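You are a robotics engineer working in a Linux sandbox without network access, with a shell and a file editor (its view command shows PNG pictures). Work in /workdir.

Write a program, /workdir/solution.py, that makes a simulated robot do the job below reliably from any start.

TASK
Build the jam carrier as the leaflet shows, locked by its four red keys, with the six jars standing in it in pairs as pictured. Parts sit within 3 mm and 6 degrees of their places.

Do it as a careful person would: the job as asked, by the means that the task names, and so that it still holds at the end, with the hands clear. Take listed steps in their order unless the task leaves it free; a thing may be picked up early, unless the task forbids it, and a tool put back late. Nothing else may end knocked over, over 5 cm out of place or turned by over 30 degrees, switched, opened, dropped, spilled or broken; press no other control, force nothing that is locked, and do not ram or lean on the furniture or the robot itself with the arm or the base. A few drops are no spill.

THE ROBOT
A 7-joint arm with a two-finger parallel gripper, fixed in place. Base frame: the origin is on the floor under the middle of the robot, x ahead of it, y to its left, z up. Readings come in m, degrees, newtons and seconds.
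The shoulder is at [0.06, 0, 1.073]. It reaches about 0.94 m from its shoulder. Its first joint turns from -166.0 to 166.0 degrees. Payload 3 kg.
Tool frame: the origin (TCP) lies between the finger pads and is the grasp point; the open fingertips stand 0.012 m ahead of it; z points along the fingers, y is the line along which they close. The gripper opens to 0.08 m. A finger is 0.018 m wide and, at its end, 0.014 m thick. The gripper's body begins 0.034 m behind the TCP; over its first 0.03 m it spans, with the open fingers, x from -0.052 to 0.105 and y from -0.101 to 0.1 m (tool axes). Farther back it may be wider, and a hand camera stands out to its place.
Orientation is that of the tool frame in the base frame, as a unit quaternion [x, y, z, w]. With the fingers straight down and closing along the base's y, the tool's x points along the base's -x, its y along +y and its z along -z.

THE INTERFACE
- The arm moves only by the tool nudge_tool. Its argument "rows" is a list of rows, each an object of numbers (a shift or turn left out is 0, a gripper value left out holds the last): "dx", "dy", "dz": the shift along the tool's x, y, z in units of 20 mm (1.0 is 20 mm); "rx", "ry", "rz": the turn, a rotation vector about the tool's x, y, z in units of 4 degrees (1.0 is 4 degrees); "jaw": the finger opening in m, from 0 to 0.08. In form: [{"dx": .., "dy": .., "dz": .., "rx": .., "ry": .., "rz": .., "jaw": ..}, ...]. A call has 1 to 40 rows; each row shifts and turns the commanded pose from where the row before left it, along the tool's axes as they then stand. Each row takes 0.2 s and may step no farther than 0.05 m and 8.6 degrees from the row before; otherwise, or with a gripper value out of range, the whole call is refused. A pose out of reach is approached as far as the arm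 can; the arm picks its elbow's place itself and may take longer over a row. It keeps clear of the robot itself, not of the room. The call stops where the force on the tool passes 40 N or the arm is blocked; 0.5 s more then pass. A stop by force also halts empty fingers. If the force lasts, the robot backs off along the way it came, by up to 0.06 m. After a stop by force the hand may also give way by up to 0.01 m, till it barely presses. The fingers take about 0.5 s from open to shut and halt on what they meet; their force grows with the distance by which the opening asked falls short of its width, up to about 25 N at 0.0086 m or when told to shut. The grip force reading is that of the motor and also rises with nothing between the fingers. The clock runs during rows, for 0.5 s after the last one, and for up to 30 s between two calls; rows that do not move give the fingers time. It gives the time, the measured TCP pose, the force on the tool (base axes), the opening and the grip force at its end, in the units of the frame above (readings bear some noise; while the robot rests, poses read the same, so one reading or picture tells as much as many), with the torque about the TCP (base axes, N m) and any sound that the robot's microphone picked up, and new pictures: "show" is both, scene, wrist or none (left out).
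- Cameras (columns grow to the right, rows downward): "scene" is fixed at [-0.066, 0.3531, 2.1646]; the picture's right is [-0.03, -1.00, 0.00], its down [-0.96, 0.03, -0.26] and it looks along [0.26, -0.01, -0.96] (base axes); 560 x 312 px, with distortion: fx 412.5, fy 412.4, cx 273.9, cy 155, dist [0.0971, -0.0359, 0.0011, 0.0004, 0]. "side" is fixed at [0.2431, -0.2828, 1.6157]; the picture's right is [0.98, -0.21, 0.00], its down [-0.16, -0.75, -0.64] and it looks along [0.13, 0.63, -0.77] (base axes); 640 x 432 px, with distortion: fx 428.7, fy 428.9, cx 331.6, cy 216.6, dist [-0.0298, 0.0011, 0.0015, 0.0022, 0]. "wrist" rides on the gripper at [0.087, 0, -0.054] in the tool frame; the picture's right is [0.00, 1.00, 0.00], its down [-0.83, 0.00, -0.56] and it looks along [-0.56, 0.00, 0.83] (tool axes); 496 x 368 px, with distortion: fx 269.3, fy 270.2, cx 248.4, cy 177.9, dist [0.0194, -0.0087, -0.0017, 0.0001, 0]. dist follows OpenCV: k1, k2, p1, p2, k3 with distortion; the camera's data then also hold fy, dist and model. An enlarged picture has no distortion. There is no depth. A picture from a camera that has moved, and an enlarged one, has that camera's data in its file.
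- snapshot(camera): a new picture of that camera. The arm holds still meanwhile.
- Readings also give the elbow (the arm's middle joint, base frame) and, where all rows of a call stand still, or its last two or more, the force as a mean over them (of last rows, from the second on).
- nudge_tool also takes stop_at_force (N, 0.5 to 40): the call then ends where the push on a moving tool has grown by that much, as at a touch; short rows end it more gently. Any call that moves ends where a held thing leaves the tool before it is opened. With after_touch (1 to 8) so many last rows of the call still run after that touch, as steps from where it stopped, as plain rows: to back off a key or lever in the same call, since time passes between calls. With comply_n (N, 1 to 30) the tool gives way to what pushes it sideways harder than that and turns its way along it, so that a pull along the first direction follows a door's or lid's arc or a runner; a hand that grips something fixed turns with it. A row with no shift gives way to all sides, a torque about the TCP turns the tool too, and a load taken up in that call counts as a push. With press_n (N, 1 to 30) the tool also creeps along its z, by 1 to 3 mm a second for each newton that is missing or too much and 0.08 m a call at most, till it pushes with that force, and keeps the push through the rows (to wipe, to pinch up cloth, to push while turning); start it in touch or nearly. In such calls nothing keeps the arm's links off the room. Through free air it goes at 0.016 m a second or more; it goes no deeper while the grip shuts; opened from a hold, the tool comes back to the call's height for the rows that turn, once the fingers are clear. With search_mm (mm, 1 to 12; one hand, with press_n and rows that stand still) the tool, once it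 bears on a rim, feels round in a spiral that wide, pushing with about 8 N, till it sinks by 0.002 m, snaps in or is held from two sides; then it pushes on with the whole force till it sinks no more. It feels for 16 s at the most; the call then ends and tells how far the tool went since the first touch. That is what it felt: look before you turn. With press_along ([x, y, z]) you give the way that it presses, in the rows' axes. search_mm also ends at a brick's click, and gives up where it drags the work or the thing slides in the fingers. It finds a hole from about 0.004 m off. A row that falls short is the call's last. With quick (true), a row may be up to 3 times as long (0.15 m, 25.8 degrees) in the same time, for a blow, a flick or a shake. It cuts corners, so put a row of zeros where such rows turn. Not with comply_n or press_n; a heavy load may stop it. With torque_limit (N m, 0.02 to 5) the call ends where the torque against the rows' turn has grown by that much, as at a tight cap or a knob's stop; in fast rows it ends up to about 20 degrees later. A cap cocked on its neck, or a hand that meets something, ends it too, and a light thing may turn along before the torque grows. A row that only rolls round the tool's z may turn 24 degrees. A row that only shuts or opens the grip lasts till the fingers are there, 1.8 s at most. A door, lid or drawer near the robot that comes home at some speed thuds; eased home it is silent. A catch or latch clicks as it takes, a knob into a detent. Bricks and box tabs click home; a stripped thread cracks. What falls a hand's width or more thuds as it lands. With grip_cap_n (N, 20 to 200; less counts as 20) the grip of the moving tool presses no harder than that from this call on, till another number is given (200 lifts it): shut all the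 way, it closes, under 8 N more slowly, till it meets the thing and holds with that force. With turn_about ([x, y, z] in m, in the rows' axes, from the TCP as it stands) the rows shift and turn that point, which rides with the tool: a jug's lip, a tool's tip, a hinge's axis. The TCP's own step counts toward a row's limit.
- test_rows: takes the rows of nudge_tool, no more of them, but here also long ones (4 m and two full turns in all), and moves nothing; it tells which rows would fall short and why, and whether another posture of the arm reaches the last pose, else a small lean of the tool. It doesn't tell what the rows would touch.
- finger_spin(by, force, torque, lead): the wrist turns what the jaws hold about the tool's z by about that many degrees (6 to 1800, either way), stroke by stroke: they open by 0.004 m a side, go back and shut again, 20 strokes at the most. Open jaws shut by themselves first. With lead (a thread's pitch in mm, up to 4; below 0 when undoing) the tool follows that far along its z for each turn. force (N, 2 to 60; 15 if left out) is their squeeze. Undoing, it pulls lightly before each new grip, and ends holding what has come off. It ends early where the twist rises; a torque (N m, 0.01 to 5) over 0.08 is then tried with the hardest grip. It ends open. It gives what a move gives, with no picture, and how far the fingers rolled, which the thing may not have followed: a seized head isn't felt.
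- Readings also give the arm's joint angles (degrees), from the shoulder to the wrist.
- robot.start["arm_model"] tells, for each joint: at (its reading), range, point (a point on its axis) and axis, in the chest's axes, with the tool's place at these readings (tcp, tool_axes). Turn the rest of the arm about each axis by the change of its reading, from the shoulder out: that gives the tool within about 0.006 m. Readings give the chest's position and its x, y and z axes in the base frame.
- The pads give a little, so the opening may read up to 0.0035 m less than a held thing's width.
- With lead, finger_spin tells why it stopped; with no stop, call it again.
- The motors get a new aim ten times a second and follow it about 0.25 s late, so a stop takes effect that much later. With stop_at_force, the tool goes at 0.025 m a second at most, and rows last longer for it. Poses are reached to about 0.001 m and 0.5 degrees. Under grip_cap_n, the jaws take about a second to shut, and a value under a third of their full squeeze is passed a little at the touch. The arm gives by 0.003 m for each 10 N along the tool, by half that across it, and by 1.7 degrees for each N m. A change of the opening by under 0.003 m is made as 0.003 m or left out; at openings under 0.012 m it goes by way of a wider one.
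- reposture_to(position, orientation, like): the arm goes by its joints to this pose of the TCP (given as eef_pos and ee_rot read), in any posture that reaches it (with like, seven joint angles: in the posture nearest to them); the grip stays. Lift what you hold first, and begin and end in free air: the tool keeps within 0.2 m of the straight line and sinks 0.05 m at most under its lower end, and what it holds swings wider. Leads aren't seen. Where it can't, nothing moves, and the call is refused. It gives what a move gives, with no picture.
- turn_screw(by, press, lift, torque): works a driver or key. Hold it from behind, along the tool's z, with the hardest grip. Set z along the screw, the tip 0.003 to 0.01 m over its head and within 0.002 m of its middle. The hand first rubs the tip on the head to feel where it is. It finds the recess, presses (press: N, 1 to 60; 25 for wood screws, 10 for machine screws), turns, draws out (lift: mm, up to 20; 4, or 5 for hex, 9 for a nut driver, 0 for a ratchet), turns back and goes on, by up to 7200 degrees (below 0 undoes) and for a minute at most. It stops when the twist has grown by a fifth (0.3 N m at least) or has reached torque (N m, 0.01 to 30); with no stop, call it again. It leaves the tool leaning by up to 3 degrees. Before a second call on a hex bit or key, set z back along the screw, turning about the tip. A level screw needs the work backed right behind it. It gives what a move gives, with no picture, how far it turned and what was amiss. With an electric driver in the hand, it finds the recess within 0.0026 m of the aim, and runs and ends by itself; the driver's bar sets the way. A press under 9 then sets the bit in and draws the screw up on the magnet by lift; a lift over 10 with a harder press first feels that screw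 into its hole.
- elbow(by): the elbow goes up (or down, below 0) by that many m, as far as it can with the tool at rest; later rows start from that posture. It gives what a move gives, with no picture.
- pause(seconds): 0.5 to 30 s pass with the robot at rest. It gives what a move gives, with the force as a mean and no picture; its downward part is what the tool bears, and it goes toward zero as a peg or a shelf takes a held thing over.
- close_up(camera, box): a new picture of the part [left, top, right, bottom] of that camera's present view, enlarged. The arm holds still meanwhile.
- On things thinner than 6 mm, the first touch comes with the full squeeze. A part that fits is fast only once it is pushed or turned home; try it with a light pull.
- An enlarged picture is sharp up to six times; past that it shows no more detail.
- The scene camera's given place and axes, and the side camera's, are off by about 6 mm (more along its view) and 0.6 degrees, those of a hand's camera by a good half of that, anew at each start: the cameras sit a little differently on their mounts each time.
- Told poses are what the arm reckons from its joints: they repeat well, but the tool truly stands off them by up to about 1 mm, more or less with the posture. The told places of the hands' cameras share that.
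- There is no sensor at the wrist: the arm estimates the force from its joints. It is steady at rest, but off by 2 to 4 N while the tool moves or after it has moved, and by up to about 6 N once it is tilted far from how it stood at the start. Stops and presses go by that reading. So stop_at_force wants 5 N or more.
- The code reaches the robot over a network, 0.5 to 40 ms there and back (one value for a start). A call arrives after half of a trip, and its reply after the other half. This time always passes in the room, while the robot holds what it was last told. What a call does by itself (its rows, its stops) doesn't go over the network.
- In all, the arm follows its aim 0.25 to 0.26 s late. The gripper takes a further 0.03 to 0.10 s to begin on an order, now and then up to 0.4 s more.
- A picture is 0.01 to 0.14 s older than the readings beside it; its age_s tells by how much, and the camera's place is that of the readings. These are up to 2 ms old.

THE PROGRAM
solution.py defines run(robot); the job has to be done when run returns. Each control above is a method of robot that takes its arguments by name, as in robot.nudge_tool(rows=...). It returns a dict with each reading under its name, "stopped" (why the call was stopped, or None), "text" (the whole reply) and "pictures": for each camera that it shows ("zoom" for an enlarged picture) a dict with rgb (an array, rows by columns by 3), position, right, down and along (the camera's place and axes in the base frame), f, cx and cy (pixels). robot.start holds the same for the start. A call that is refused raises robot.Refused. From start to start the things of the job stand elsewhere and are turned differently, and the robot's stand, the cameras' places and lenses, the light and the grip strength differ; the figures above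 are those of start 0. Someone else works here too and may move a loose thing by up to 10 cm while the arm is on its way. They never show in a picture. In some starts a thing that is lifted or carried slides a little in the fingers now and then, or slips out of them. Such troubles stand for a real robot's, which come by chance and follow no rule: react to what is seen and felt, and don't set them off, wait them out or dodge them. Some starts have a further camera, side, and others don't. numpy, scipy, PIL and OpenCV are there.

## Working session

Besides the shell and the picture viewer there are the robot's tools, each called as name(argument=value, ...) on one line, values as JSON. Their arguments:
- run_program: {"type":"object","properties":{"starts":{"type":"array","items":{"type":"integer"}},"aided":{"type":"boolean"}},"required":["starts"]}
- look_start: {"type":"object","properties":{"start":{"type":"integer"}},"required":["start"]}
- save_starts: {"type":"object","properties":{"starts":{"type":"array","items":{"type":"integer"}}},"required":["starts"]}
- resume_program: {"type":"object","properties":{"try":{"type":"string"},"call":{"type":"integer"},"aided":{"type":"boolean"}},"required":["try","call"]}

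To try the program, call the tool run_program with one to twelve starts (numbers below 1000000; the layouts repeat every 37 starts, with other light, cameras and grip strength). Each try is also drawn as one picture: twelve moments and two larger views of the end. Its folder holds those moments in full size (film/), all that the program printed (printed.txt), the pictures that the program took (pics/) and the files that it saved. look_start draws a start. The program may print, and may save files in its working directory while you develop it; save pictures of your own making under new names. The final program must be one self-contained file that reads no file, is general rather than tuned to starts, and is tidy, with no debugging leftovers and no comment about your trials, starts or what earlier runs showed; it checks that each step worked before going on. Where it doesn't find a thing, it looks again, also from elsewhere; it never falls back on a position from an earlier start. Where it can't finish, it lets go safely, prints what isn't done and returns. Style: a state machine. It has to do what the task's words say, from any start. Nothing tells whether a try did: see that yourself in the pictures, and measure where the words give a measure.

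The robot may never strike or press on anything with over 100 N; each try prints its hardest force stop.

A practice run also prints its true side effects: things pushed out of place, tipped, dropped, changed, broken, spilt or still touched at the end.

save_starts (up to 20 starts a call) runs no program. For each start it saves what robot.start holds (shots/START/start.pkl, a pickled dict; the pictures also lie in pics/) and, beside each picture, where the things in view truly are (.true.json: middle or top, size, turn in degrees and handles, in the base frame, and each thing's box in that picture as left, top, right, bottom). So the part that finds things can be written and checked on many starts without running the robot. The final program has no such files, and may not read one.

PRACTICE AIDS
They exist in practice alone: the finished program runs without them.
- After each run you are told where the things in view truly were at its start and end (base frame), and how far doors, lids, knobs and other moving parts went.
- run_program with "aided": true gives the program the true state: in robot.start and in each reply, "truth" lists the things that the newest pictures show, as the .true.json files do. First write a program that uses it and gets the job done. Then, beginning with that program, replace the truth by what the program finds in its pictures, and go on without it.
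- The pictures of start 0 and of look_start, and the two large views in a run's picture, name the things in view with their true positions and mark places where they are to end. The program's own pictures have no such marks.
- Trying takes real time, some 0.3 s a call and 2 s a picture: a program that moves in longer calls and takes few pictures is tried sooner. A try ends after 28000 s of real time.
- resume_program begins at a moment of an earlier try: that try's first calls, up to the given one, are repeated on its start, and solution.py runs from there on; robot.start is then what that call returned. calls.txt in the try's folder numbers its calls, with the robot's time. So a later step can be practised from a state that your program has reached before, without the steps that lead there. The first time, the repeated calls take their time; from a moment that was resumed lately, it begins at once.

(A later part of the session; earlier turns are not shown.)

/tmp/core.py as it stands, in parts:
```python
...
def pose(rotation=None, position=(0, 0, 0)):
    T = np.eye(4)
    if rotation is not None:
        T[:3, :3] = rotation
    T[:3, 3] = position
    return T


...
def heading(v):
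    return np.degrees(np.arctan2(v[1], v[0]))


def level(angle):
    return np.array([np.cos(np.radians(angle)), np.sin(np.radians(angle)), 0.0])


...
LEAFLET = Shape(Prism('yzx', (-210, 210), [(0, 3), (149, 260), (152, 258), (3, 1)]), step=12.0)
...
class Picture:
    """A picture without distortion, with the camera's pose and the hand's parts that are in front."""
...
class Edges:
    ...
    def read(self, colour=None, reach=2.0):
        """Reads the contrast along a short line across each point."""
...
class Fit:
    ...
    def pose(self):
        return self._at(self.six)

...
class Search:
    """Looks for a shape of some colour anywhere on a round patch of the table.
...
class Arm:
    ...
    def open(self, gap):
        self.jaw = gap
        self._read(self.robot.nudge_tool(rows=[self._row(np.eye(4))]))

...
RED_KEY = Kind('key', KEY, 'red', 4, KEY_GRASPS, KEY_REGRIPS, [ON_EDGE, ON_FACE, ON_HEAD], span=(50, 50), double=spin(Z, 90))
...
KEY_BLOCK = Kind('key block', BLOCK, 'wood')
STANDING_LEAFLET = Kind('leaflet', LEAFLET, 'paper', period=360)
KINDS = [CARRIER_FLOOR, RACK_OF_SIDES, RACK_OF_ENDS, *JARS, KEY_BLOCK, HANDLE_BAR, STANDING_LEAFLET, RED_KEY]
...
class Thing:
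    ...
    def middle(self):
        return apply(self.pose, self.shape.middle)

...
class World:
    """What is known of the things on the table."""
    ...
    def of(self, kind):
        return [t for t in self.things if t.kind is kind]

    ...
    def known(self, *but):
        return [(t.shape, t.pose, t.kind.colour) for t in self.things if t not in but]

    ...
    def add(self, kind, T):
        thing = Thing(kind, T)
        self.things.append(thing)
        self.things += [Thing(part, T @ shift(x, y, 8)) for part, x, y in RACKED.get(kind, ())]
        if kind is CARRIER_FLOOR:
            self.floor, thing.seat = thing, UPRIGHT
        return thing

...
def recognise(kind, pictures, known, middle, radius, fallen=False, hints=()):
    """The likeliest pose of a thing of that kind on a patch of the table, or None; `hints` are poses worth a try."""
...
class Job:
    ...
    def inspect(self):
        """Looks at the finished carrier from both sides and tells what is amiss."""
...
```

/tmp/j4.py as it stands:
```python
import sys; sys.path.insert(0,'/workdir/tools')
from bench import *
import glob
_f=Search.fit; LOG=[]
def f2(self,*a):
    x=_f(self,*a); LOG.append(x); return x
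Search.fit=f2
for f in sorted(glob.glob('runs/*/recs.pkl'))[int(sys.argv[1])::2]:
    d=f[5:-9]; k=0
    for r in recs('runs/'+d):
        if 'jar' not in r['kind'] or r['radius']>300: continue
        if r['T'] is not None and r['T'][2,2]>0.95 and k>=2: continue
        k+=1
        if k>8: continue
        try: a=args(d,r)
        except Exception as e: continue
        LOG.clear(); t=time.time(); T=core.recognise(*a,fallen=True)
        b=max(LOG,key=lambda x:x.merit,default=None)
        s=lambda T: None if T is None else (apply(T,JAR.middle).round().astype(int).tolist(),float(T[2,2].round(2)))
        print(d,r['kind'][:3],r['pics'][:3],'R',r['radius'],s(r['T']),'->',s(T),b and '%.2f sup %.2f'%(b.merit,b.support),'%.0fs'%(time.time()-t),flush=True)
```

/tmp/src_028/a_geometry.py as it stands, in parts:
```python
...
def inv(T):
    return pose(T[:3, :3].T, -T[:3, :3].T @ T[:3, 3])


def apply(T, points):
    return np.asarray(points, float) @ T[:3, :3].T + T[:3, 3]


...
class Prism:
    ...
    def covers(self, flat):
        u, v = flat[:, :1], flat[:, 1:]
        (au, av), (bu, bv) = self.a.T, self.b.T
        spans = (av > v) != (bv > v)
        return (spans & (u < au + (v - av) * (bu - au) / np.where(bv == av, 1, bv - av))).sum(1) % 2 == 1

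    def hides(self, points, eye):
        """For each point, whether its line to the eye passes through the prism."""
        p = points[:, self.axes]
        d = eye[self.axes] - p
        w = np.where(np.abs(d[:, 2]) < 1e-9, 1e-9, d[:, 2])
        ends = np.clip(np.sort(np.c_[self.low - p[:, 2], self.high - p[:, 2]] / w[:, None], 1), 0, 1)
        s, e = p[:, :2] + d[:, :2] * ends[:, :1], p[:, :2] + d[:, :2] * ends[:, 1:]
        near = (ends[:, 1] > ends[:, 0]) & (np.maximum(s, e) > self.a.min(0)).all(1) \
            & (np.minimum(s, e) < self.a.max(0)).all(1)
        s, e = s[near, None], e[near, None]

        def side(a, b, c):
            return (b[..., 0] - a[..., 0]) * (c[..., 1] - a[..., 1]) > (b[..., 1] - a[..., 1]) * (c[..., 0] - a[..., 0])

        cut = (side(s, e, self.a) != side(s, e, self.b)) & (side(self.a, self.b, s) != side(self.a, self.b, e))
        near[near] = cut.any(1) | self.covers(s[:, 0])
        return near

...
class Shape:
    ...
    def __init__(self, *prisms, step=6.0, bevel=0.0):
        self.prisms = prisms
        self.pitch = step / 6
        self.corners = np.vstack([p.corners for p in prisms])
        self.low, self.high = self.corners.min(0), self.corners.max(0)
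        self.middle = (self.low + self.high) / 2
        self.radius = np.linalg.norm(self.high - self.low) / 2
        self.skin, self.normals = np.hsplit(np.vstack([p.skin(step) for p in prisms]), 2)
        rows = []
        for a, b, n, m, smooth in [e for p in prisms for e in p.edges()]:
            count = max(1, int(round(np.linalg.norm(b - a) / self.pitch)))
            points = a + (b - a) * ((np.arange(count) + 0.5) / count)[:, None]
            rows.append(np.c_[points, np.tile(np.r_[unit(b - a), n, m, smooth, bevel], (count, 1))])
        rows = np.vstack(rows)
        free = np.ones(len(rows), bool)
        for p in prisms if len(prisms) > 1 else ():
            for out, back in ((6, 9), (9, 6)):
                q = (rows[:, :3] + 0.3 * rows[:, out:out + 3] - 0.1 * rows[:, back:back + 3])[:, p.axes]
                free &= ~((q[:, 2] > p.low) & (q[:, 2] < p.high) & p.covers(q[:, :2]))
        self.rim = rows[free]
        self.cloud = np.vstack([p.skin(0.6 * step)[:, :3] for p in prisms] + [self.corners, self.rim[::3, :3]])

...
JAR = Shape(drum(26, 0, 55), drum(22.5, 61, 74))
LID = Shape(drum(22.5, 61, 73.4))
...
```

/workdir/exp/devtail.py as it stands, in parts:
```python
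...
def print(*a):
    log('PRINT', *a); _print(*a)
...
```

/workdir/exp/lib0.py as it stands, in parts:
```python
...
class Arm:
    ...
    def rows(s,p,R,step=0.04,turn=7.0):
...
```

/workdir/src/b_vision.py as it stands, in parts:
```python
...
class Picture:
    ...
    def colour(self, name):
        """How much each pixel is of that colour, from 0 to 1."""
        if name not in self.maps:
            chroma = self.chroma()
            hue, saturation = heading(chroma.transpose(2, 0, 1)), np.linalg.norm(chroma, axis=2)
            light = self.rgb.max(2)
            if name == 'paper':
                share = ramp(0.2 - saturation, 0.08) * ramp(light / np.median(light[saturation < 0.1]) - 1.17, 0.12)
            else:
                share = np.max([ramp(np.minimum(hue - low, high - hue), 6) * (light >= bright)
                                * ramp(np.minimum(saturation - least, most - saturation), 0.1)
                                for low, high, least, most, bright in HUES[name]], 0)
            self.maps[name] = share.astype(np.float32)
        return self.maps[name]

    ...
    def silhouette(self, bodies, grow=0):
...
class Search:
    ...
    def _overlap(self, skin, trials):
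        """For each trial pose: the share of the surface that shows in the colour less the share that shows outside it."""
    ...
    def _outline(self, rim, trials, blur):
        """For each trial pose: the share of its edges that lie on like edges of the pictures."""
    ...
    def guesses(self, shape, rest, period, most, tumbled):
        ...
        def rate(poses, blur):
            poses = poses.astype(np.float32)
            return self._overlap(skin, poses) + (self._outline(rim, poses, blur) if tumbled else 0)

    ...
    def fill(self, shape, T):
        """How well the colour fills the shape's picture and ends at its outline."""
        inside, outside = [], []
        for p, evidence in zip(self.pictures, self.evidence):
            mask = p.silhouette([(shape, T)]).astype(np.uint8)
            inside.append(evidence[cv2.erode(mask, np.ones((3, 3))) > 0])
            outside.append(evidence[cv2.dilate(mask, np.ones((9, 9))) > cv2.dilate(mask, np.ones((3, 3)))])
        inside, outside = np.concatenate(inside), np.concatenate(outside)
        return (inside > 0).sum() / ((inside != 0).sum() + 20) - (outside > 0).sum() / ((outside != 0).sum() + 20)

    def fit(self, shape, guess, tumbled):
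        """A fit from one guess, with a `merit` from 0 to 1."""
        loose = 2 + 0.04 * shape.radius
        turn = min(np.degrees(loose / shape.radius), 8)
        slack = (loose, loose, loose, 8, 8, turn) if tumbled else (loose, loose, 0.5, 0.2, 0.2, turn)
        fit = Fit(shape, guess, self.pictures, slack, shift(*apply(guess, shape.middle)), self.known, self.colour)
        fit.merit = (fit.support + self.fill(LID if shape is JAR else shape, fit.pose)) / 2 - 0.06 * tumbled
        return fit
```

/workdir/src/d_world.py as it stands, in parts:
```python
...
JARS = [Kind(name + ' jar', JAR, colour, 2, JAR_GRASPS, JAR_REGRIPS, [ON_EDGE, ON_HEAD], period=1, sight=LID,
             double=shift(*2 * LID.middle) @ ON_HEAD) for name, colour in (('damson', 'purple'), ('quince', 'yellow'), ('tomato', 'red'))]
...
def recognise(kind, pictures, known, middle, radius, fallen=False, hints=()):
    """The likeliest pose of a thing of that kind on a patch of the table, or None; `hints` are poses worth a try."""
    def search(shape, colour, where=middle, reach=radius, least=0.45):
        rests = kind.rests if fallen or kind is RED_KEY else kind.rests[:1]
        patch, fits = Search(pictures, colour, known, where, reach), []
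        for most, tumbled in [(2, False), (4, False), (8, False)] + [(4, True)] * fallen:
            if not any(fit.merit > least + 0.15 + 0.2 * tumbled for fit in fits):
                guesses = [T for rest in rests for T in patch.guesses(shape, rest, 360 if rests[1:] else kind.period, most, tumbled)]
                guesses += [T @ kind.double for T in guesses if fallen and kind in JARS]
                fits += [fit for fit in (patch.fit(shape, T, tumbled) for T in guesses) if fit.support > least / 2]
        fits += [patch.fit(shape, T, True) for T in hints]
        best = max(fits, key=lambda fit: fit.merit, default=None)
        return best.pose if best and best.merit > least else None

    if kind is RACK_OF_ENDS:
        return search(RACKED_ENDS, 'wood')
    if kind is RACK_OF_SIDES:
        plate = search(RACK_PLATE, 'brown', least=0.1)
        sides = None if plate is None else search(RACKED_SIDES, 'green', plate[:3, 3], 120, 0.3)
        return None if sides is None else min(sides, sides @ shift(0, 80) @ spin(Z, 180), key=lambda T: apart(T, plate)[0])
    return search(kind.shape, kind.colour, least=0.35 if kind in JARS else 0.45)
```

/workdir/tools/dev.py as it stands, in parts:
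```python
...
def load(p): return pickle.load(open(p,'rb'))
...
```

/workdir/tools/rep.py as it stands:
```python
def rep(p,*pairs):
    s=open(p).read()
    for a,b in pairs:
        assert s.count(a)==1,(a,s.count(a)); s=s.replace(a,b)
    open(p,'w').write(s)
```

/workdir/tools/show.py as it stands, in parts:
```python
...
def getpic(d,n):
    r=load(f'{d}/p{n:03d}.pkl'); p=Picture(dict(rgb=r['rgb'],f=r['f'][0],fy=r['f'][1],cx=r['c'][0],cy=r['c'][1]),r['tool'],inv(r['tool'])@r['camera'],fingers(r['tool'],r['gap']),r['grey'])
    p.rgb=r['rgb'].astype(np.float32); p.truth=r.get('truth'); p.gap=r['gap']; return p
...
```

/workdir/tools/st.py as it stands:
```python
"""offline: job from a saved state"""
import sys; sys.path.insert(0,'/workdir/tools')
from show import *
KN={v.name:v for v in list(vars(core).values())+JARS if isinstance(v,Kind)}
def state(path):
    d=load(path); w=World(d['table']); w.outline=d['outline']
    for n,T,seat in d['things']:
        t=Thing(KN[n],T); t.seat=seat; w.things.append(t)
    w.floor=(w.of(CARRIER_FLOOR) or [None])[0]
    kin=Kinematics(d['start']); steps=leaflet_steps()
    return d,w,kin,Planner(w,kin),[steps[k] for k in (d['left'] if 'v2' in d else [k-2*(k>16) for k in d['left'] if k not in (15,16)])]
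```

```bash
cd /workdir && cat > /tmp/e.py <<'E'
import sys; sys.path.insert(0,'/workdir/tools')
from rep import rep
rep('src/a_geometry.py',
("""    def hides(self, points, eye):
        \"\"\"For each point, whether its line""","""    def contains(self, points):
        p = points[:, self.axes]
        return (p[:, 2] > self.low) & (p[:, 2] < self.high) & self.covers(p[:, :2])

    def hides(self, points, eye):
        \"\"\"For each point, whether its line"""),
("""                q = (rows[:, :3] + 0.3 * rows[:, out:out + 3] - 0.1 * rows[:, back:back + 3])[:, p.axes]
                free &= ~((q[:, 2] > p.low) & (q[:, 2] < p.high) & p.covers(q[:, :2]))
""","""                free &= ~p.contains(rows[:, :3] + 0.3 * rows[:, out:out + 3] - 0.1 * rows[:, back:back + 3])
"""))
rep('src/b_vision.py',
("""        \"\"\"How well the colour fills the shape's picture and ends at its outline.\"\"\"
        inside, outside = [], []
        for p, evidence in zip(self.pictures, self.evidence):
            mask = p.silhouette([(shape, T)]).astype(np.uint8)
            inside.append(evidence[cv2.erode(mask, np.ones((3, 3))) > 0])
""","""        \"\"\"How well the colour fills the shape's picture, or of a jar its lid's, and ends at its outline.\"\"\"
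        inside, outside = [], []
        for p, evidence in zip(self.pictures, self.evidence):
            mask, painted = (p.silhouette([(part, T)]).astype(np.uint8) for part in (shape, LID if shape is JAR else shape))
            inside.append(evidence[cv2.erode(painted, np.ones((3, 3))) > 0])
"""),
("""    def fit(self, shape, guess, tumbled):""","""    def sunk(self, shape, T):
        \"\"\"The share of the shape that would be inside the table or a known thing.\"\"\"
        points = apply(T, shape.skin - 1.8 * shape.normals)
        within = [prism.contains(apply(inv(P), points)) for other, P in self.known for prism in other.prisms]
        return np.any(within + [points[:, 2] < self.middle[2] - 2], 0).mean()

    def fit(self, shape, guess, tumbled):"""),
("self.fill(LID if shape is JAR else shape, fit.pose)) / 2 - 0.06 * tumbled","self.fill(shape, fit.pose)) / 2 - 2 * self.sunk(shape, fit.pose) - 0.06 * tumbled"))
E
python /tmp/e.py && export OMP_NUM_THREADS=1; python /tmp/j4.py 0 > /tmp/o0 2>&1 & python /tmp/j4.py 1 > /tmp/o1 2>&1; wait; sort /tmp/o0 /tmp/o1 | grep -E "022_start10|028_start1[27]|Error|None"
```

```text
019_start12 qui [142, 143] R 25 None -> ([683, 25, 765], 0.0) 0.82 sup 0.65 2s
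019_start6 qui [135, 136] R 25 None -> ([773, 296, 777], 1.0) 0.84 sup 0.69 2s
022_start10 qui [164, 165] R 200 ([548, 448, 800], 1.0) -> ([541, 436, 839], -0.76) 0.47 sup 0.39 15s
022_start10 qui [166, 167] R 25 ([548, 448, 800], 1.0) -> ([547, 448, 800], 1.0) 0.41 sup 0.84 18s
022_start10 tom [239, 240] R 200 ([543, 475, 864], 0.07) -> ([551, 477, 858], 0.3) 0.54 sup 0.48 14s
022_start10 tom [241, 242] R 25 ([530, 489, 765], -0.0) -> ([547, 478, 861], 0.19) 0.73 sup 0.66 19s
022_start10 tom [243, 244, 245] R 200 ([542, 479, 871], -0.14) -> ([546, 478, 861], -0.17) 0.59 sup 0.43 26s
022_start10 tom [246, 247] R 25 ([565, 480, 843], -0.72) -> ([526, 478, 875], -0.73) 0.45 sup 0.35 11s
022_start10 tom [248, 249, 250] R 200 ([552, 478, 856], 0.34) -> ([547, 478, 860], 0.19) 0.71 sup 0.59 21s
022_start10 tom [251, 252] R 25 ([574, 474, 765], -0.0) -> ([548, 476, 863], 0.23) 0.62 sup 0.58 18s
028_start12 tom [222, 223] R 200 ([665, 421, 766], -0.0) -> ([659, 418, 778], -0.74) 0.64 sup 0.68 14s
028_start12 tom [224, 225] R 25 ([656, 418, 783], -0.72) -> ([657, 418, 782], -0.7) 0.62 sup 0.71 20s
028_start12 tom [230, 231] R 200 ([657, 417, 783], -0.71) -> ([660, 421, 775], -0.81) 0.50 sup 0.61 16s
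028_start12 tom [232, 233] R 25 ([657, 418, 783], -0.72) -> ([657, 418, 783], -0.73) 0.62 sup 0.71 19s
028_start12 tom [237, 238] R 200 ([658, 419, 779], -0.68) -> ([658, 419, 779], -0.68) 0.60 sup 0.77 14s
028_start12 tom [239, 240] R 25 ([656, 417, 784], -0.72) -> ([658, 419, 781], -0.7) 0.63 sup 0.72 19s
028_start12 tom [245, 246] R 200 ([658, 418, 780], -0.68) -> ([658, 419, 779], -0.68) 0.58 sup 0.74 14s
028_start12 tom [247, 248] R 25 ([656, 417, 785], -0.74) -> ([657, 419, 781], -0.7) 0.60 sup 0.66 18s
028_start17 qui [158, 159, 160] R 200 ([751, 154, 776], 1.0) -> ([751, 154, 776], 1.0) 0.79 sup 0.59 1s
028_start17 qui [161, 162] R 25 ([751, 154, 777], 1.0) -> ([750, 154, 777], 1.0) 0.67 sup 0.70 10s
028_start17 qui [178, 179] R 200 ([712, 531, 776], -0.28) -> ([548, 542, 836], -1.0) 0.46 sup 0.24 13s
028_start17 qui [180, 181] R 25 ([703, 530, 766], 0.0) -> ([685, 472, 766], 0.01) 0.63 sup 0.65 10s
028_start17 qui [186, 187] R 200 ([703, 530, 765], -0.0) -> ([686, 472, 765], 0.0) 0.70 sup 0.61 14s
028_start17 qui [188, 189] R 25 ([703, 530, 766], 0.0) -> ([686, 472, 766], 0.0) 0.69 sup 0.68 10s
028_start17 qui [194, 195] R 200 ([706, 528, 766], 0.0) -> ([686, 472, 765], 0.0) 0.70 sup 0.60 10s
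028_start17 qui [196, 197] R 25 ([703, 530, 767], 0.0) -> ([686, 472, 766], 0.0) 0.70 sup 0.69 18s
```

```bash
cd /workdir && cat > /tmp/e.py <<'E'
import sys; sys.path.insert(0,'/workdir/tools')
from rep import rep
rep('src/b_vision.py',
("""        \"\"\"A fit from one guess, with a `merit` from 0 to 1.\"\"\"""","""        \"\"\"A fit from one guess, with a `merit` up to 1. Edges that are not told by their colour are often found by chance.\"\"\""""),
("""        fit.merit = (fit.support + self.fill""","""        outline = fit.support if fit.colour else 2 * fit.support - 0.7
        fit.merit = (outline + self.fill"""))
rep('src/d_world.py',("least=0.35 if kind in JARS","least=0.3 if kind in JARS"))
E
python /tmp/e.py && export OMP_NUM_THREADS=1; python /tmp/j4.py 0 > /tmp/o0 2>&1 & python /tmp/j4.py 1 > /tmp/o1 2>&1; wait; sort /tmp/o0 /tmp/o1 | grep -E "022_start10|028_start1[27]|Error|None" | cut -c1-150; sort /tmp/o0 /tmp/o1 | awk '{print $(NF-3)}' | sort | head -5
```

```text
019_start12 qui [142, 143] R 25 None -> ([683, 25, 765], 0.0) 0.79 sup 0.65 1s
019_start6 qui [135, 136] R 25 None -> ([773, 296, 777], 1.0) 0.84 sup 0.69 1s
022_start10 qui [164, 165] R 200 ([548, 448, 800], 1.0) -> ([546, 447, 800], 1.0) 0.43 sup 0.74 14s
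022_start10 qui [166, 167] R 25 ([548, 448, 800], 1.0) -> ([547, 448, 800], 1.0) 0.48 sup 0.84 18s
022_start10 tom [239, 240] R 200 ([543, 475, 864], 0.07) -> ([551, 477, 858], 0.3) 0.42 sup 0.48 14s
022_start10 tom [241, 242] R 25 ([530, 489, 765], -0.0) -> ([547, 478, 861], 0.19) 0.71 sup 0.66 17s
022_start10 tom [243, 244, 245] R 200 ([542, 479, 871], -0.14) -> ([546, 478, 861], -0.17) 0.46 sup 0.43 23s
022_start10 tom [246, 247] R 25 ([565, 480, 843], -0.72) -> None 0.28 sup 0.35 10s
022_start10 tom [248, 249, 250] R 200 ([552, 478, 856], 0.34) -> ([547, 478, 860], 0.19) 0.65 sup 0.59 20s
022_start10 tom [251, 252] R 25 ([574, 474, 765], -0.0) -> ([548, 476, 863], 0.23) 0.56 sup 0.58 17s
028_start12 tom [222, 223] R 200 ([665, 421, 766], -0.0) -> ([659, 418, 778], -0.74) 0.63 sup 0.68 14s
028_start12 tom [224, 225] R 25 ([656, 418, 783], -0.72) -> ([657, 418, 782], -0.7) 0.63 sup 0.71 19s
028_start12 tom [230, 231] R 200 ([657, 417, 783], -0.71) -> ([660, 421, 775], -0.81) 0.45 sup 0.61 14s
028_start12 tom [232, 233] R 25 ([657, 418, 783], -0.72) -> ([657, 418, 783], -0.73) 0.62 sup 0.71 18s
028_start12 tom [237, 238] R 200 ([658, 419, 779], -0.68) -> ([658, 419, 779], -0.68) 0.63 sup 0.77 15s
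028_start12 tom [239, 240] R 25 ([656, 417, 784], -0.72) -> ([658, 419, 781], -0.7) 0.63 sup 0.72 20s
028_start12 tom [245, 246] R 200 ([658, 418, 780], -0.68) -> ([658, 419, 779], -0.68) 0.60 sup 0.74 15s
028_start12 tom [247, 248] R 25 ([656, 417, 785], -0.74) -> ([657, 419, 781], -0.7) 0.58 sup 0.66 19s
028_start17 qui [158, 159, 160] R 200 ([751, 154, 776], 1.0) -> ([751, 154, 776], 1.0) 0.74 sup 0.59 1s
028_start17 qui [161, 162] R 25 ([751, 154, 777], 1.0) -> ([750, 154, 777], 1.0) 0.67 sup 0.70 1s
028_start17 qui [178, 179] R 200 ([712, 531, 776], -0.28) -> None 0.22 sup 0.24 13s
028_start17 qui [180, 181] R 25 ([703, 530, 766], 0.0) -> ([686, 472, 766], 0.0) 0.70 sup 0.69 8s
028_start17 qui [186, 187] R 200 ([703, 530, 765], -0.0) -> ([686, 472, 765], 0.0) 0.65 sup 0.61 6s
028_start17 qui [188, 189] R 25 ([703, 530, 766], 0.0) -> ([686, 472, 766], 0.0) 0.68 sup 0.68 1s
028_start17 qui [194, 195] R 200 ([706, 528, 766], 0.0) -> ([686, 472, 765], 0.0) 0.65 sup 0.60 11s
028_start17 qui [196, 197] R 25 ([703, 530, 767], 0.0) -> ([686, 472, 766], 0.0) 0.69 sup 0.69 9s
0.22
0.28
0.42
0.43
0.45
```

```bash
cd /workdir && cat tools/survtest.py; export OMP_NUM_THREADS=1; (timeout 560 python tools/bench.py > /tmp/o0 2>&1 &) ; timeout 550 python tools/survtest.py runs/028_start* runs/023_start* 2>&1 | tail -30
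```

```text
"""survtest.py dirs: the survey's recognition on the recorded pictures against the recorded result"""
import sys; sys.path.insert(0,'/workdir/tools')
from st import *
for d in sys.argv[1:]:
    s,w,kin,P,steps=state(sorted(glob.glob(d+'/state_0*.pkl'))[0])
    pics=[getpic(d,n) for n in range(1,9)]
    for p in pics: p.camera=p.tool@s['mount']; p.grey=s['grey']
    sc=s['cams']['scene']; eye,along=np.array(sc['position'])*1000,np.array(sc['along'])
    ahead=heading(eye+along*(740-eye[2])/along[2]-kin.shoulder); o=lambda r: np.r_[kin.shoulder[:2],w.table]+r*level(ahead)
    W=World(w.table); out=[]; t=time.time()
    for kind in KINDS:
        for k in range(kind.count):
            T=recognise(kind,pics,W.known(),*((o(870),300) if kind is STANDING_LEAFLET else (o(600),650)))
            if T is None: out.append(kind.name+' NONE'); continue
            th=W.add(kind,T); e=min(np.linalg.norm(th.middle-x.middle) for x in w.of(kind))
            if e>2.5: out.append(f'{kind.name} {e:.0f}')
    print(d,len(pics),'%.0fs'%(time.time()-t),out,flush=True)
runs/028_start0 8 21s ['key 5']
runs/028_start12 8 17s ['damson jar 7']
runs/028_start13 8 23s ['key 6', 'key 5']
runs/028_start17 8 19s []
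runs/028_start3 8 20s ['key 4']
runs/028_start6 8 18s ['key 4', 'key 5']
runs/028_start9 8 18s ['key 5']
runs/023_start10 8 21s ['tomato jar 7', 'leaflet 162', 'key 4']
runs/023_start11 8 25s ['leaflet 43', 'key 5']
runs/023_start14 8 22s ['key 4']
runs/023_start15 8 16s []
runs/023_start16 8 21s ['key 4']
runs/023_start7 8 15s []
runs/023_start8 8 16s ['tomato jar 3']
```

```bash
cd /workdir && cat > /tmp/s2.py <<'E'
import sys; sys.path.insert(0,'/workdir/tools')
from st import *
_f=Search.fit; LOG=[]
def f2(self,*a):
    x=_f(self,*a); x.fill=self.fill(a[0],x.pose); x.sunk=self.sunk(a[0],x.pose); LOG.append(x); return x
Search.fit=f2
for d in sys.argv[1:]:
    s,w,kin,P,steps=state(sorted(glob.glob(d+'/state_0*.pkl'))[0])
    pics=[getpic(d,n) for n in range(1,9)]
    for p in pics: p.camera=p.tool@s['mount']; p.grey=s['grey']
    sc=s['cams']['scene']; eye,along=np.array(sc['position'])*1000,np.array(sc['along'])
    ahead=heading(eye+along*(740-eye[2])/along[2]-kin.shoulder); o=lambda r: np.r_[kin.shoulder[:2],w.table]+r*level(ahead)
    W=World(w.table); out=[]; t=time.time()
    for kind in KINDS[:-1]:
        for k in range(kind.count):
            LOG.clear()
            T=recognise(kind,pics,W.known(),*((o(870),300) if kind is STANDING_LEAFLET else (o(600),650)))
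            th=W.add(kind,T); ref=min(w.of(kind),key=lambda x:np.linalg.norm(th.middle-x.middle)); e=np.linalg.norm(th.middle-ref.middle)
            if e>2.5:
                print(d,kind.name,'ref',ref.middle.round(),heading(ref.pose[:3,0]).round())
                for x in sorted(LOG,key=lambda x:-x.merit)[:4]: print('   ',apply(x.pose,kind.shape.middle).round(),heading(x.pose[:3,0]).round(),'m %.2f sup %.2f n %d fill %.2f sunk %.2f'%(x.merit,x.support,x.seen,x.fill,x.sunk))
                x=f2(Search(pics,kind.colour,W.known(th),o(600),650),kind.shape,ref.pose,False); print('   at ref',apply(x.pose,kind.shape.middle).round(),'m %.2f sup %.2f n %d fill %.2f sunk %.2f'%(x.merit,x.support,x.seen,x.fill,x.sunk))
E
OMP_NUM_THREADS=1 python /tmp/s2.py runs/028_start12 runs/023_start10 runs/023_start11; tail -1 /tmp/o0; awk '{v=$(NF-1); if (v=="None" || v+0>3.5) print}' /tmp/o0; cat shots/10/pics/*scene.true.json | python -c "
import json,sys
for x in json.load(sys.stdin):
    if 'leaf' in str(x): print(x)" 2>&1 | cut -c1-400
```

```text
runs/028_start12 damson jar ref [766. 390. 777.] 4.0
    [759. 387. 777.] 22.0 m 0.62 sup 0.49 n 114 fill 0.96 sunk 0.00
    [759. 387. 777.] -4.0 m 0.60 sup 0.47 n 111 fill 0.96 sunk 0.00
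   at ref [765. 389. 777.] m 0.49 sup 0.42 n 107 fill 0.82 sunk 0.00
runs/023_start10 tomato jar ref [770. 366. 777.] -26.0
    [763. 365. 776.] 20.0 m 0.53 sup 0.39 n 133 fill 0.98 sunk 0.00
    [765. 366. 776.] -14.0 m 0.44 sup 0.31 n 127 fill 0.95 sunk 0.00
   at ref [770. 366. 777.] m 0.45 sup 0.36 n 123 fill 0.88 sunk 0.00
runs/023_start10 leaflet ref [616. 758. 872.] -49.0
    [512. 882. 870.] -49.0 m 0.47 sup 0.56 n 375 fill 0.38 sunk 0.00
    [627. 750. 870.] -27.0 m 0.23 sup 0.09 n 503 fill 0.37 sunk 0.00
    [643. 804. 870.] -32.0 m 0.20 sup 0.14 n 392 fill 0.27 sunk 0.00
    [643. 803. 870.] -33.0 m 0.20 sup 0.15 n 394 fill 0.25 sunk 0.00
   at ref [616. 758. 873.] m 0.78 sup 0.91 n 482 fill 0.66 sunk 0.00
runs/023_start11 leaflet ref [573. 654. 872.] -48.0
    [603. 623. 871.] -48.0 m 0.47 sup 0.46 n 505 fill 0.49 sunk 0.00
    [578. 664. 870.] -45.0 m 0.36 sup 0.41 n 489 fill 0.31 sunk 0.00
    [578. 664. 870.] -45.0 m 0.36 sup 0.40 n 487 fill 0.31 sunk 0.00
    [574. 667. 870.] -51.0 m 0.25 sup 0.30 n 495 fill 0.20 sunk 0.00
   at ref [573. 654. 873.] m 0.77 sup 0.86 n 495 fill 0.69 sunk 0.00
021_start19 [75, 76] R 25 off 8 -> 1.4 9.7s
021_start13 [39, 40] R 25 off 0 -> 28.1 2.2s
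```

```bash
cd /workdir && tail -1 /tmp/o0; ls shots; ls shots/12 shots/12/pics; python - <<'E'
import json,glob
for f in glob.glob('/workdir/shots/12/pics/*scene.true.json'):
    x=json.load(open(f)); print(str(x)[:1500])
E
```

```text
021_start19 [77, 78, 79] R 200 off 8 -> 1.2 12.4s
0
1
10
11
12
13
14
15
16
17
18
19
2
3
4
5
6
7
8
9
shots/12:
pics
start.pkl

shots/12/pics:
000_scene.json
000_scene.png
000_scene.true.json
000_side.json
000_side.png
000_side.true.json
000_wrist.json
000_wrist.png
000_wrist.true.json
{'time_s': 0.0, 'things': [{'name': 'carrier floor', 'centre': [0.422, 0.559, 0.752], 'size': [0.254, 0.136, 0.024], 'yaw': 147.0, 'tilt': 0, 'foot_top_z': [0.74, 0.764], 'box': [222, 118, 295, 170]}, {'name': 'carrier end', 'centre': [0.265, 0.756, 0.827], 'size': [0.156, 0.01, 0.159], 'yaw': -38.0, 'tilt': 0, 'foot_top_z': [0.748, 0.907], 'box': [180, 79, 225, 112]}, {'name': 'carrier side', 'centre': [0.152, 0.701, 0.771], 'size': [0.226, 0.008, 0.046], 'yaw': -45.0, 'tilt': 0, 'foot_top_z': [0.748, 0.794], 'box': [145, 103, 203, 141]}, {'name': 'short divider', 'centre': [0.045, 0.695, 0.766], 'size': [0.118, 0.004, 0.036], 'yaw': -45.0, 'tilt': 0, 'foot_top_z': [0.748, 0.784], 'box': [128, 121, 160, 141]}, {'name': 'carrier end', 'centre': [0.295, 0.796, 0.827], 'size': [0.156, 0.01, 0.159], 'yaw': -38.0, 'tilt': 0, 'foot_top_z': [0.748, 0.907], 'box': [187, 67, 230, 100]}, {'name': 'carrier side', 'centre': [0.18, 0.729, 0.771], 'size': [0.226, 0.008, 0.046], 'yaw': -45.0, 'tilt': 0, 'foot_top_z': [0.748, 0.794], 'box': [152, 94, 210, 131]}, {'name': 'short divider', 'centre': [0.145, 0.594, 0.766], 'size': [0.118, 0.004, 0.036], 'yaw': -45.0, 'tilt': 0, 'foot_top_z': [0.748, 0.784], 'box': [162, 141, 193, 161]}, {'name': 'long divider', 'centre': [0.124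, 0.673, 0.769], 'size': [0.178, 0.004, 0.042], 'yaw': -45.0, 'tilt': 0, 'foot_top_z': [0.748, 0.79], 'box': [144, 117, 191, 146]}, {'name': 'handle bar', 'centre': [0.325, 0.452, 0.748], 'size': [0.254, 0.02, 0.016], 'y
```

```bash
cd /workdir && cat > tools/survtest.py <<'E'
"""survtest.py PART OF [kinds]: the survey's recognition on the recorded pictures against the saved truth"""
import sys,json,re; sys.path.insert(0,'/workdir/tools')
from st import *
def truth(n):
    out={}
    for f in glob.glob(f'/workdir/shots/{n}/pics/*.true.json'):
        for t in json.load(open(f))['things']:
            if 'centre' in t: out[(t['name'],tuple(t['centre']))]=t
    return list(out.values())
def survey(d):
    s,w,kin,P,steps=state(sorted(glob.glob(d+'/state_0*.pkl'))[0])
    pics=[getpic(d,n) for n in range(1,9)]
    for p in pics: p.camera=p.tool@s['mount']; p.grey=s['grey']
    sc=s['cams']['scene']; eye,along=np.array(sc['position'])*1000,np.array(sc['along'])
    ahead=heading(eye+along*(740-eye[2])/along[2]-kin.shoulder); o=lambda r: np.r_[kin.shoulder[:2],w.table]+r*level(ahead)
    return w,pics,o
DIRS=[d for d in sorted(glob.glob('runs/0*')) if int(d[5:8])>=19 and os.path.exists(d+'/p008.pkl') and glob.glob(d+'/state_0*.pkl')]
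if __name__=='__main__':
    for d in DIRS[int(sys.argv[1])::int(sys.argv[2])]:
        w,pics,o=survey(d); tr=truth(int(d.split('start')[1])%37)
        W=World(w.table); out=[]; t=time.time(); errs=[]
        for kind in KINDS:
            for k in range(kind.count):
                T=recognise(kind,pics,W.known(),*((o(870),300) if kind is STANDING_LEAFLET else (o(600),650)))
                if T is None: out.append(kind.name+' NONE'); continue
                th=W.add(kind,T); word=kind.name.split()[0]
                c=[np.array(x['centre'])*1000 for x in tr if word in x['name']] if kind in JARS else [x.middle for x in w.of(kind)]
                e=min(np.linalg.norm((th.middle-x)[:2]) for x in c)
                if kind in JARS: errs.append(e)
                if e>(6 if kind is RED_KEY else 3): out.append(f'{kind.name} {e:.0f}')
        print(d,'%.0fs'%(time.time()-t),'jars %.1f'%np.mean(errs),out,flush=True)
E
cat > /tmp/l1.py <<'E'
import sys; sys.path.insert(0,'/workdir/tools')
from survtest import *
_c=Picture.colour
def closed(k):
    def f(self,name):
        new=name not in self.maps; m=_c(self,name)
        if new and name=='paper' and k: m=self.maps[name]=cv2.morphologyEx(m,cv2.MORPH_CLOSE,cv2.getStructuringElement(cv2.MORPH_ELLIPSE,(k,k)))
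        return m
    return f
_f=Search.fit; LOG=[]
def f2(self,*a):
    x=_f(self,*a); LOG.append(x); return x
Search.fit=f2
print(len(DIRS))
for d in DIRS:
    w,pics,o=survey(d); ref=w.of(STANDING_LEAFLET)[0]; known=w.known(ref,*w.of(RED_KEY)); row=[]
    for k in (0,15,31,51):
        Picture.colour=closed(k); LOG.clear()
        for p in pics: p.maps={}
        t=time.time(); T=recognise(STANDING_LEAFLET,pics,known,o(870),300)
        row.append('None' if T is None else '%3.0f m%.2f n%d'%(np.linalg.norm(apply(T,LEAFLET.middle)-ref.middle),max(x.merit for x in LOG),len(LOG)))
    print(d,*row,sep=' | ',flush=True)
E
tail -1 /tmp/o0; OMP_NUM_THREADS=1 timeout 570 python /tmp/l1.py
```

```text
021_start19 [85, 86] R 25 off 9 -> 1.3 9.3s
42
runs/019_start0 |   0 m0.69 n2 | None |   0 m0.78 n2 |   0 m0.74 n2
runs/019_start1 |  43 m0.47 n14 |  68 m0.74 n6 |  30 m0.68 n2 |  68 m0.82 n2
runs/019_start12 |   0 m0.74 n2 |   0 m0.76 n6 |   0 m0.83 n6 |   0 m0.86 n2
runs/019_start17 |   0 m0.76 n2 |   0 m0.80 n14 |   0 m0.82 n2 |   0 m0.80 n2
runs/019_start4 |   0 m0.68 n2 |   0 m0.73 n6 |   0 m0.71 n6 |   0 m0.71 n2
runs/019_start6 |   0 m0.78 n6 |   0 m0.80 n6 |   0 m0.83 n14 |   0 m0.81 n2
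runs/019_start9 |   0 m0.77 n2 |   0 m0.81 n6 |   0 m0.83 n2 |   0 m0.79 n2
runs/021_start12 |   0 m0.73 n14 |   0 m0.76 n6 |   0 m0.83 n6 |   0 m0.87 n2
runs/021_start13 |   0 m0.66 n6 |   0 m0.70 n14 |   0 m0.72 n14 |   0 m0.66 n2
runs/021_start17 |   0 m0.73 n2 |   0 m0.76 n2 |   0 m0.79 n2 |   0 m0.77 n2
runs/021_start19 |   0 m0.75 n14 | None |   0 m0.77 n2 |   0 m0.78 n2
runs/021_start2 | 109 m0.51 n14 |   0 m0.78 n6 |   0 m0.83 n14 |   0 m0.78 n2
runs/021_start4 |   0 m0.67 n14 |   0 m0.71 n14 |   0 m0.68 n2 |   0 m0.67 n2
runs/021_start5 |  29 m0.58 n14 |   0 m0.84 n2 |   0 m0.85 n2 |   0 m0.86 n2
runs/022_start10 |   0 m0.77 n2 |   0 m0.81 n6 |  41 m0.61 n2 |   0 m0.82 n2
runs/022_start11 |   0 m0.78 n14 | None |   0 m0.86 n2 |   0 m0.87 n2
runs/022_start14 |   0 m0.76 n14 | 109 m0.49 n14 |   0 m0.81 n6 |   0 m0.85 n2
runs/022_start15 |   0 m0.76 n6 |   0 m0.80 n2 |   0 m0.82 n2 |   0 m0.83 n2
runs/022_start3 |   0 m0.79 n2 |   0 m0.82 n14 |   0 m0.84 n2 |   0 m0.80 n2
runs/022_start7 |   0 m0.66 n2 |   0 m0.69 n6 |   0 m0.73 n2 |   0 m0.74 n2
runs/022_start8 |   0 m0.70 n2 |   0 m0.73 n2 |   0 m0.77 n2 |   0 m0.82 n2
runs/023_start10 | 162 m0.47 n14 |   0 m0.81 n14 |  40 m0.61 n2 |   1 m0.78 n2
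runs/023_start11 |   0 m0.77 n2 |   0 m0.81 n2 |   0 m0.85 n6 |   0 m0.87 n2
runs/023_start14 |   0 m0.76 n6 |   0 m0.79 n6 |  10 m0.61 n2 |   0 m0.85 n2
runs/023_start15 |   0 m0.77 n2 |   1 m0.69 n2 |   0 m0.84 n2 |   0 m0.83 n2
runs/023_start16 |   0 m0.68 n2 |   0 m0.72 n2 |   0 m0.77 n2 |   0 m0.76 n2
runs/023_start7 |   0 m0.69 n2 |   0 m0.73 n2 |   0 m0.77 n2 |   0 m0.77 n2
runs/023_start8 |   0 m0.72 n6 |   0 m0.75 n2 |   0 m0.78 n2 |   0 m0.84 n2
runs/025_start1 |   0 m0.69 n2 |   0 m0.73 n6 |  38 m0.68 n2 |   0 m0.83 n2
runs/025_start18 |   0 m0.75 n2 |   0 m0.78 n6 |   0 m0.80 n2 |   0 m0.74 n2
runs/025_start2 |   0 m0.73 n2 |   0 m0.76 n14 |   0 m0.81 n6 |   0 m0.77 n2
runs/025_start4 |   2 m0.65 n2 |   2 m0.69 n6 |   2 m0.67 n2 |   2 m0.68 n2
runs/025_start5 |   0 m0.80 n2 |   0 m0.83 n2 |   0 m0.85 n2 |   0 m0.88 n2
runs/025_start6 |   0 m0.77 n6 |   0 m0.81 n14 |   0 m0.83 n2 |   0 m0.81 n2
runs/025_start9 |   0 m0.76 n2 |   0 m0.80 n2 |   0 m0.82 n2 |   0 m0.78 n2
runs/028_start0 |   0 m0.66 n2 |   1 m0.71 n6 |   1 m0.75 n14 |   0 m0.71 n2
runs/028_start12 |   0 m0.74 n2 |   0 m0.77 n14 |   0 m0.82 n2 |   0 m0.85 n2
runs/028_start13 |   0 m0.71 n6 |   0 m0.75 n6 |  29 m0.59 n14 |   0 m0.71 n2
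runs/028_start17 |   0 m0.77 n14 |   0 m0.80 n2 |   0 m0.82 n2 |   0 m0.80 n2
runs/028_start3 |   0 m0.78 n2 |   0 m0.80 n2 |   0 m0.82 n2 |   0 m0.80 n2
runs/028_start6 |   0 m0.77 n2 |   0 m0.80 n2 |   0 m0.82 n2 |   0 m0.79 n1
runs/028_start9 |   0 m0.76 n2 |   0 m0.79 n14 |   0 m0.82 n14 |   0 m0.77 n2
```

```bash
cd /workdir && tail -1 /tmp/o0; cat > /tmp/l2.py <<'E'
import sys; sys.path.insert(0,'/workdir/tools')
from survtest import *
import inspect,textwrap
_c=Picture.colour
def closed(k):
    def f(self,name):
        new=name not in self.maps; m=_c(self,name)
        if new and name=='paper' and k: m=self.maps[name]=cv2.morphologyEx(m,cv2.MORPH_CLOSE,cv2.getStructuringElement(cv2.MORPH_ELLIPSE,(k,k)))
        return m
    return f
_f=Search.fit; LOG=[]
def f2(self,*a):
    x=_f(self,*a); LOG.append(x); return x
Search.fit=f2
_i=Search.__init__; SEED=[0]
def i2(self,*a): _i(self,*a); self.random=np.random.default_rng(SEED[0])
Search.__init__=i2
k,outl=int(sys.argv[1]),int(sys.argv[2])
if outl:
    exec(textwrap.dedent(inspect.getsource(Search.guesses)).replace("blur) if tumbled else 0","blur) if True else 0"),vars(core)); Search.guesses=core.guesses
Picture.colour=closed(k); bad=n=0; t=time.time()
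for d in DIRS:
    w,pics,o=survey(d); ref=w.of(STANDING_LEAFLET)[0]; known=w.known(ref,*w.of(RED_KEY)); row=[]
    for SEED[0] in (1,2,3):
        LOG.clear(); T=recognise(STANDING_LEAFLET,pics,known,o(870),300)
        e=999 if T is None else np.linalg.norm(apply(T,LEAFLET.middle)-ref.middle); n+=1
        if e>5: print(d,'%3.0f m%.2f n%d'%(e,max([x.merit for x in LOG]+[0]),len(LOG)),flush=True); bad+=1
print(k,outl,bad,'of',n,'%.0fs'%(time.time()-t))
E
export OMP_NUM_THREADS=1; (timeout 570 python /tmp/l2.py 51 0 > /tmp/o1 &) ; timeout 570 python /tmp/l2.py 51 1; sleep 5; cat /tmp/o1
```

```text
021_start4 [189, 190] R 25 off 2 -> 1.3 12.7s
runs/019_start1  68 m0.83 n2
runs/019_start1  68 m0.82 n2
runs/019_start1  68 m0.83 n2
runs/022_start11  40 m0.65 n2
51 1 4 of 126 177s
runs/019_start1  68 m0.83 n2
runs/019_start1  23 m0.71 n2
runs/019_start1  68 m0.82 n2
runs/019_start6  11 m0.65 n2
runs/022_start11  45 m0.64 n2
runs/022_start15  45 m0.62 n2
runs/022_start3  46 m0.62 n2
runs/022_start8  39 m0.65 n2
runs/023_start11  39 m0.62 n1
runs/023_start15  45 m0.62 n2
runs/023_start8  39 m0.67 n2
runs/025_start6  11 m0.65 n2
runs/028_start6  45 m0.61 n2
51 0 13 of 126 128s
```

```bash
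cd /workdir && pkill -f tools/bench.py; cat > /tmp/e.py <<'E'
import sys; sys.path.insert(0,'/workdir/tools')
from rep import rep
rep('src/b_vision.py',
("""- 1.17, 0.12)
""","""- 1.17, 0.12)
                share = cv2.morphologyEx(share, cv2.MORPH_CLOSE, cv2.getStructuringElement(cv2.MORPH_ELLIPSE, (51, 51)))
"""),
("""        \"\"\"How much each pixel is of that colour, from 0 to 1.\"\"\"""","""        \"\"\"How much each pixel is of that colour, from 0 to 1; print counts as part of the paper round it.\"\"\""""),
("self._overlap(skin, poses) + (self._outline(rim, poses, blur) if tumbled else 0)","self._overlap(skin, poses) + self._outline(rim, poses, blur)"))
rep('src/d_world.py',("least=0.3 if kind in JARS else 0.45)","least=0.3 if kind in JARS else 0.55 if kind is STANDING_LEAFLET else 0.45)"))
E
python /tmp/e.py; export OMP_NUM_THREADS=1; (python tools/survtest.py 0 2 > /tmp/o0 2>&1 &) ; timeout 575 python tools/survtest.py 1 2 > /tmp/o1 2>&1; sort /tmp/o0 /tmp/o1
```

```text
    e=min(np.linalg.norm((th.middle-x)[:2]) for x in c)
  File "/workdir/tools/survtest.py", line 28, in <module>
Traceback (most recent call last):
ValueError: min() iterable argument is empty
```

```bash
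cd /workdir && python - <<'E'
import json,glob
for f in glob.glob('/workdir/shots/12/pics/*scene.true.json'):
    x=json.load(open(f)); print([t['name'] for t in x['things']]); print([t for t in x['things'] if 'jar' in t['name']][:1], [t for t in x['things'] if 'leaf' in t['name']])
E
sed -i "s/if word in x\['name'\]\]/if 'jar' in x['name']]/" tools/survtest.py; export OMP_NUM_THREADS=1; (python tools/survtest.py 0 2 > /tmp/o0 2>&1 &) ; timeout 570 python tools/survtest.py 1 2 > /tmp/o1 2>&1; sort /tmp/o0 /tmp/o1
```

```text
['carrier floor', 'carrier end', 'carrier side', 'short divider', 'carrier end', 'carrier side', 'short divider', 'long divider', 'handle bar', 'wooden key', 'wooden key', 'wooden key', 'wooden key', 'damson jam jar', 'damson jam jar', 'quince jam jar']
[{'name': 'damson jam jar', 'centre': [0.76, 0.386, 0.777], 'size': [0.052, 0.052, 0.074], 'yaw': -149.0, 'tilt': 0, 'foot_top_z': [0.74, 0.814], 'box': [358, 157, 378, 176]}] []
runs/019_start0 39s jars 75.2 ['quince jar 200', 'tomato jar 99', 'tomato jar 148']
runs/019_start1 57s jars 60.9 ['quince jar 155', 'tomato jar 89', 'tomato jar 116', 'leaflet 29']
runs/019_start12 30s jars 56.6 ['damson jar 6', 'quince jar 82', 'tomato jar 111', 'tomato jar 136']
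runs/019_start17 28s jars 59.9 ['quince jar 101', 'tomato jar 97', 'tomato jar 159']
runs/019_start4 27s jars 58.8 ['quince jar 100', 'tomato jar 104', 'tomato jar 145']
runs/019_start6 35s jars 54.1 ['quince jar 109', 'tomato jar 112', 'tomato jar 101']
runs/019_start9 35s jars 57.3 ['damson jar 3', 'quince jar 121', 'tomato jar 80', 'tomato jar 135']
runs/021_start12 27s jars 56.5 ['damson jar 7', 'quince jar 82', 'tomato jar 111', 'tomato jar 136']
runs/021_start13 39s jars 82.0 ['quince jar 168', 'tomato jar 91', 'tomato jar 230']
runs/021_start17 26s jars 59.9 ['quince jar 101', 'tomato jar 97', 'tomato jar 160']
runs/021_start19 40s jars 51.3 ['quince jar 87', 'tomato jar 99', 'tomato jar 120']
runs/021_start2 31s jars 71.8 ['quince jar 120', 'tomato jar 139', 'tomato jar 169']
runs/021_start4 38s jars 58.9 ['quince jar 99', 'tomato jar 104', 'tomato jar 148']
runs/021_start5 31s jars 46.2 ['quince jar 107', 'tomato jar 85', 'tomato jar 84']
runs/022_start10 42s jars 51.9 ['quince jar 89', 'tomato jar 134', 'tomato jar 85']
runs/022_start11 42s jars 83.7 ['quince jar 210', 'tomato jar 112', 'tomato jar 177']
runs/022_start14 42s jars 47.3 ['quince jar 83', 'tomato jar 113', 'tomato jar 87']
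runs/022_start15 33s jars 53.7 ['quince jar 95', 'tomato jar 98', 'tomato jar 123']
runs/022_start3 39s jars 61.1 ['quince jar 91', 'tomato jar 93', 'tomato jar 180']
runs/022_start7 31s jars 51.1 ['rack of the sides 19', 'quince jar 124', 'tomato jar 82', 'tomato jar 97']
runs/022_start8 28s jars 62.6 ['quince jar 101', 'tomato jar 84', 'tomato jar 188']
runs/023_start10 37s jars 52.0 ['quince jar 89', 'tomato jar 134', 'tomato jar 85']
runs/023_start11 37s jars 84.0 ['quince jar 211', 'tomato jar 112', 'tomato jar 178']
runs/023_start14 36s jars 47.3 ['quince jar 83', 'tomato jar 113', 'tomato jar 87']
runs/023_start15 27s jars 54.0 ['quince jar 96', 'tomato jar 98', 'tomato jar 124']
runs/023_start16 36s jars 65.8 ['quince jar 108', 'tomato jar 134', 'tomato jar 150']
runs/023_start7 28s jars 50.6 ['quince jar 124', 'tomato jar 82', 'tomato jar 96']
runs/023_start8 29s jars 62.6 ['quince jar 101', 'tomato jar 85', 'tomato jar 188']
runs/025_start1 50s jars 60.4 ['quince jar 155', 'tomato jar 115', 'tomato jar 90']
runs/025_start18 35s jars 52.3 ['quince jar 133', 'tomato jar 90', 'tomato jar 88']
runs/025_start2 27s jars 71.8 ['quince jar 121', 'tomato jar 138', 'tomato jar 168']
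runs/025_start4 31s jars 59.6 ['quince jar 101', 'tomato jar 103', 'tomato jar 152']
```

```bash
cd /workdir && python - <<'E'
import re
s=open('tools/survtest.py').read()
a=s.index("                th=W.add(kind,T); word")
s=s[:a]+'''                th=W.add(kind,T)
                if kind in (STANDING_LEAFLET,KEY_BLOCK):
                    e=np.linalg.norm(th.middle-w.of(kind)[0].middle)
                    if e>3: out.append(f'{kind.name} {e:.0f}')
        for x in tr:
            word=[k for k in ('floor','end','side','short','long','bar','key','damson','quince','tomato') if k in x['name'].split()]
            if not word: continue
            c=[t.middle for t in W.things if t.kind.name.split()[0]==word[0] and t.kind is not KEY_BLOCK]
            e=min([np.linalg.norm((m-np.array(x['centre'])*1000)[:2]) for m in c]+[999])
            if e>(7 if word[0]=='key' else 3.5): out.append(f'{word[0]} {e:.0f}')
        print(d,'%.0fs'%(time.time()-t),out,flush=True)
'''
s=s.replace("DIRS[int(sys.argv[1])::int(sys.argv[2])]:","DIRS[int(sys.argv[1])::int(sys.argv[2])] if sys.argv[1].isdigit() else sys.argv[1:]:")
open('tools/survtest.py','w').write(s)
E
cat > /tmp/s3.py <<'E'
import sys; sys.path.insert(0,'/workdir/tools')
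from survtest import *
_f=Search.fit; LOG=[]
def f2(self,*a):
    x=_f(self,*a); x.fill=self.fill(a[0],x.pose); x.sunk=self.sunk(a[0],x.pose); LOG.append(x); return x
Search.fit=f2
d,kind=sys.argv[1],KN[sys.argv[2]]
w,pics,o=survey(d); ref=w.of(kind)[0]
known=[(t.shape,t.pose,t.kind.colour) for t in w.things[:w.things.index(ref)]]
T=recognise(kind,pics,known,*((o(870),300) if kind is STANDING_LEAFLET else (o(600),650)))
print('ref',ref.pose[:3,3].round(),heading(ref.pose[:3,0]).round())
for x in LOG: print('   ',x.colour,x.pose[:3,3].round(),heading(x.pose[:3,0]).round(),'m %.2f sup %.2f n %d fill %.2f sunk %.2f'%(x.merit,x.support,x.seen,x.fill,x.sunk))
E
export OMP_NUM_THREADS=1; python /tmp/s3.py runs/022_start7 'rack of the sides'; python /tmp/s3.py runs/019_start1 leaflet
```

```text
ref [ 50. 570. 741.] -50.0
    brown [ 38. 584. 738.] 130.0 m 0.63 sup 0.59 n 505 fill 0.66 sunk 0.00
    brown [106. 578. 739.] 40.0 m 0.40 sup 0.37 n 610 fill 0.43 sunk 0.00
    green [ 98. 636. 741.] 130.0 m 0.83 sup 0.72 n 605 fill 0.93 sunk 0.00
    green [123. 606. 740.] 130.0 m 0.64 sup 0.57 n 713 fill 0.71 sunk 0.00
ref [642. 676. 741.] -39.0
    paper [664. 658. 742.] -38.0 m 0.72 sup 0.63 n 313 fill 0.81 sunk 0.00
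    paper [668. 662. 741.] 142.0 m 0.63 sup 0.52 n 356 fill 0.74 sunk 0.00
```

```bash
cd /workdir && cat > /tmp/e.py <<'E'
import sys; sys.path.insert(0,'/workdir/tools')
from rep import rep
rep('src/d_world.py',("least=0.3 if kind in JARS else 0.55 if kind is STANDING_LEAFLET else 0.45)","least=0.3 if kind in JARS else 0.45)"),
("fit.merit > least + 0.15 + 0.2 * tumbled for","fit.merit > 0.77 for"))
E
python /tmp/e.py; export OMP_NUM_THREADS=1; python tools/survtest.py 0 2 > /tmp/o0 2>&1 & python tools/survtest.py 1 2 > /tmp/o1 2>&1; wait; sort /tmp/o0 /tmp/o1
```

```text
Still running in the background as job /tmp/bash_jobs.1000/2f50277badb5 (pid 21871).
```

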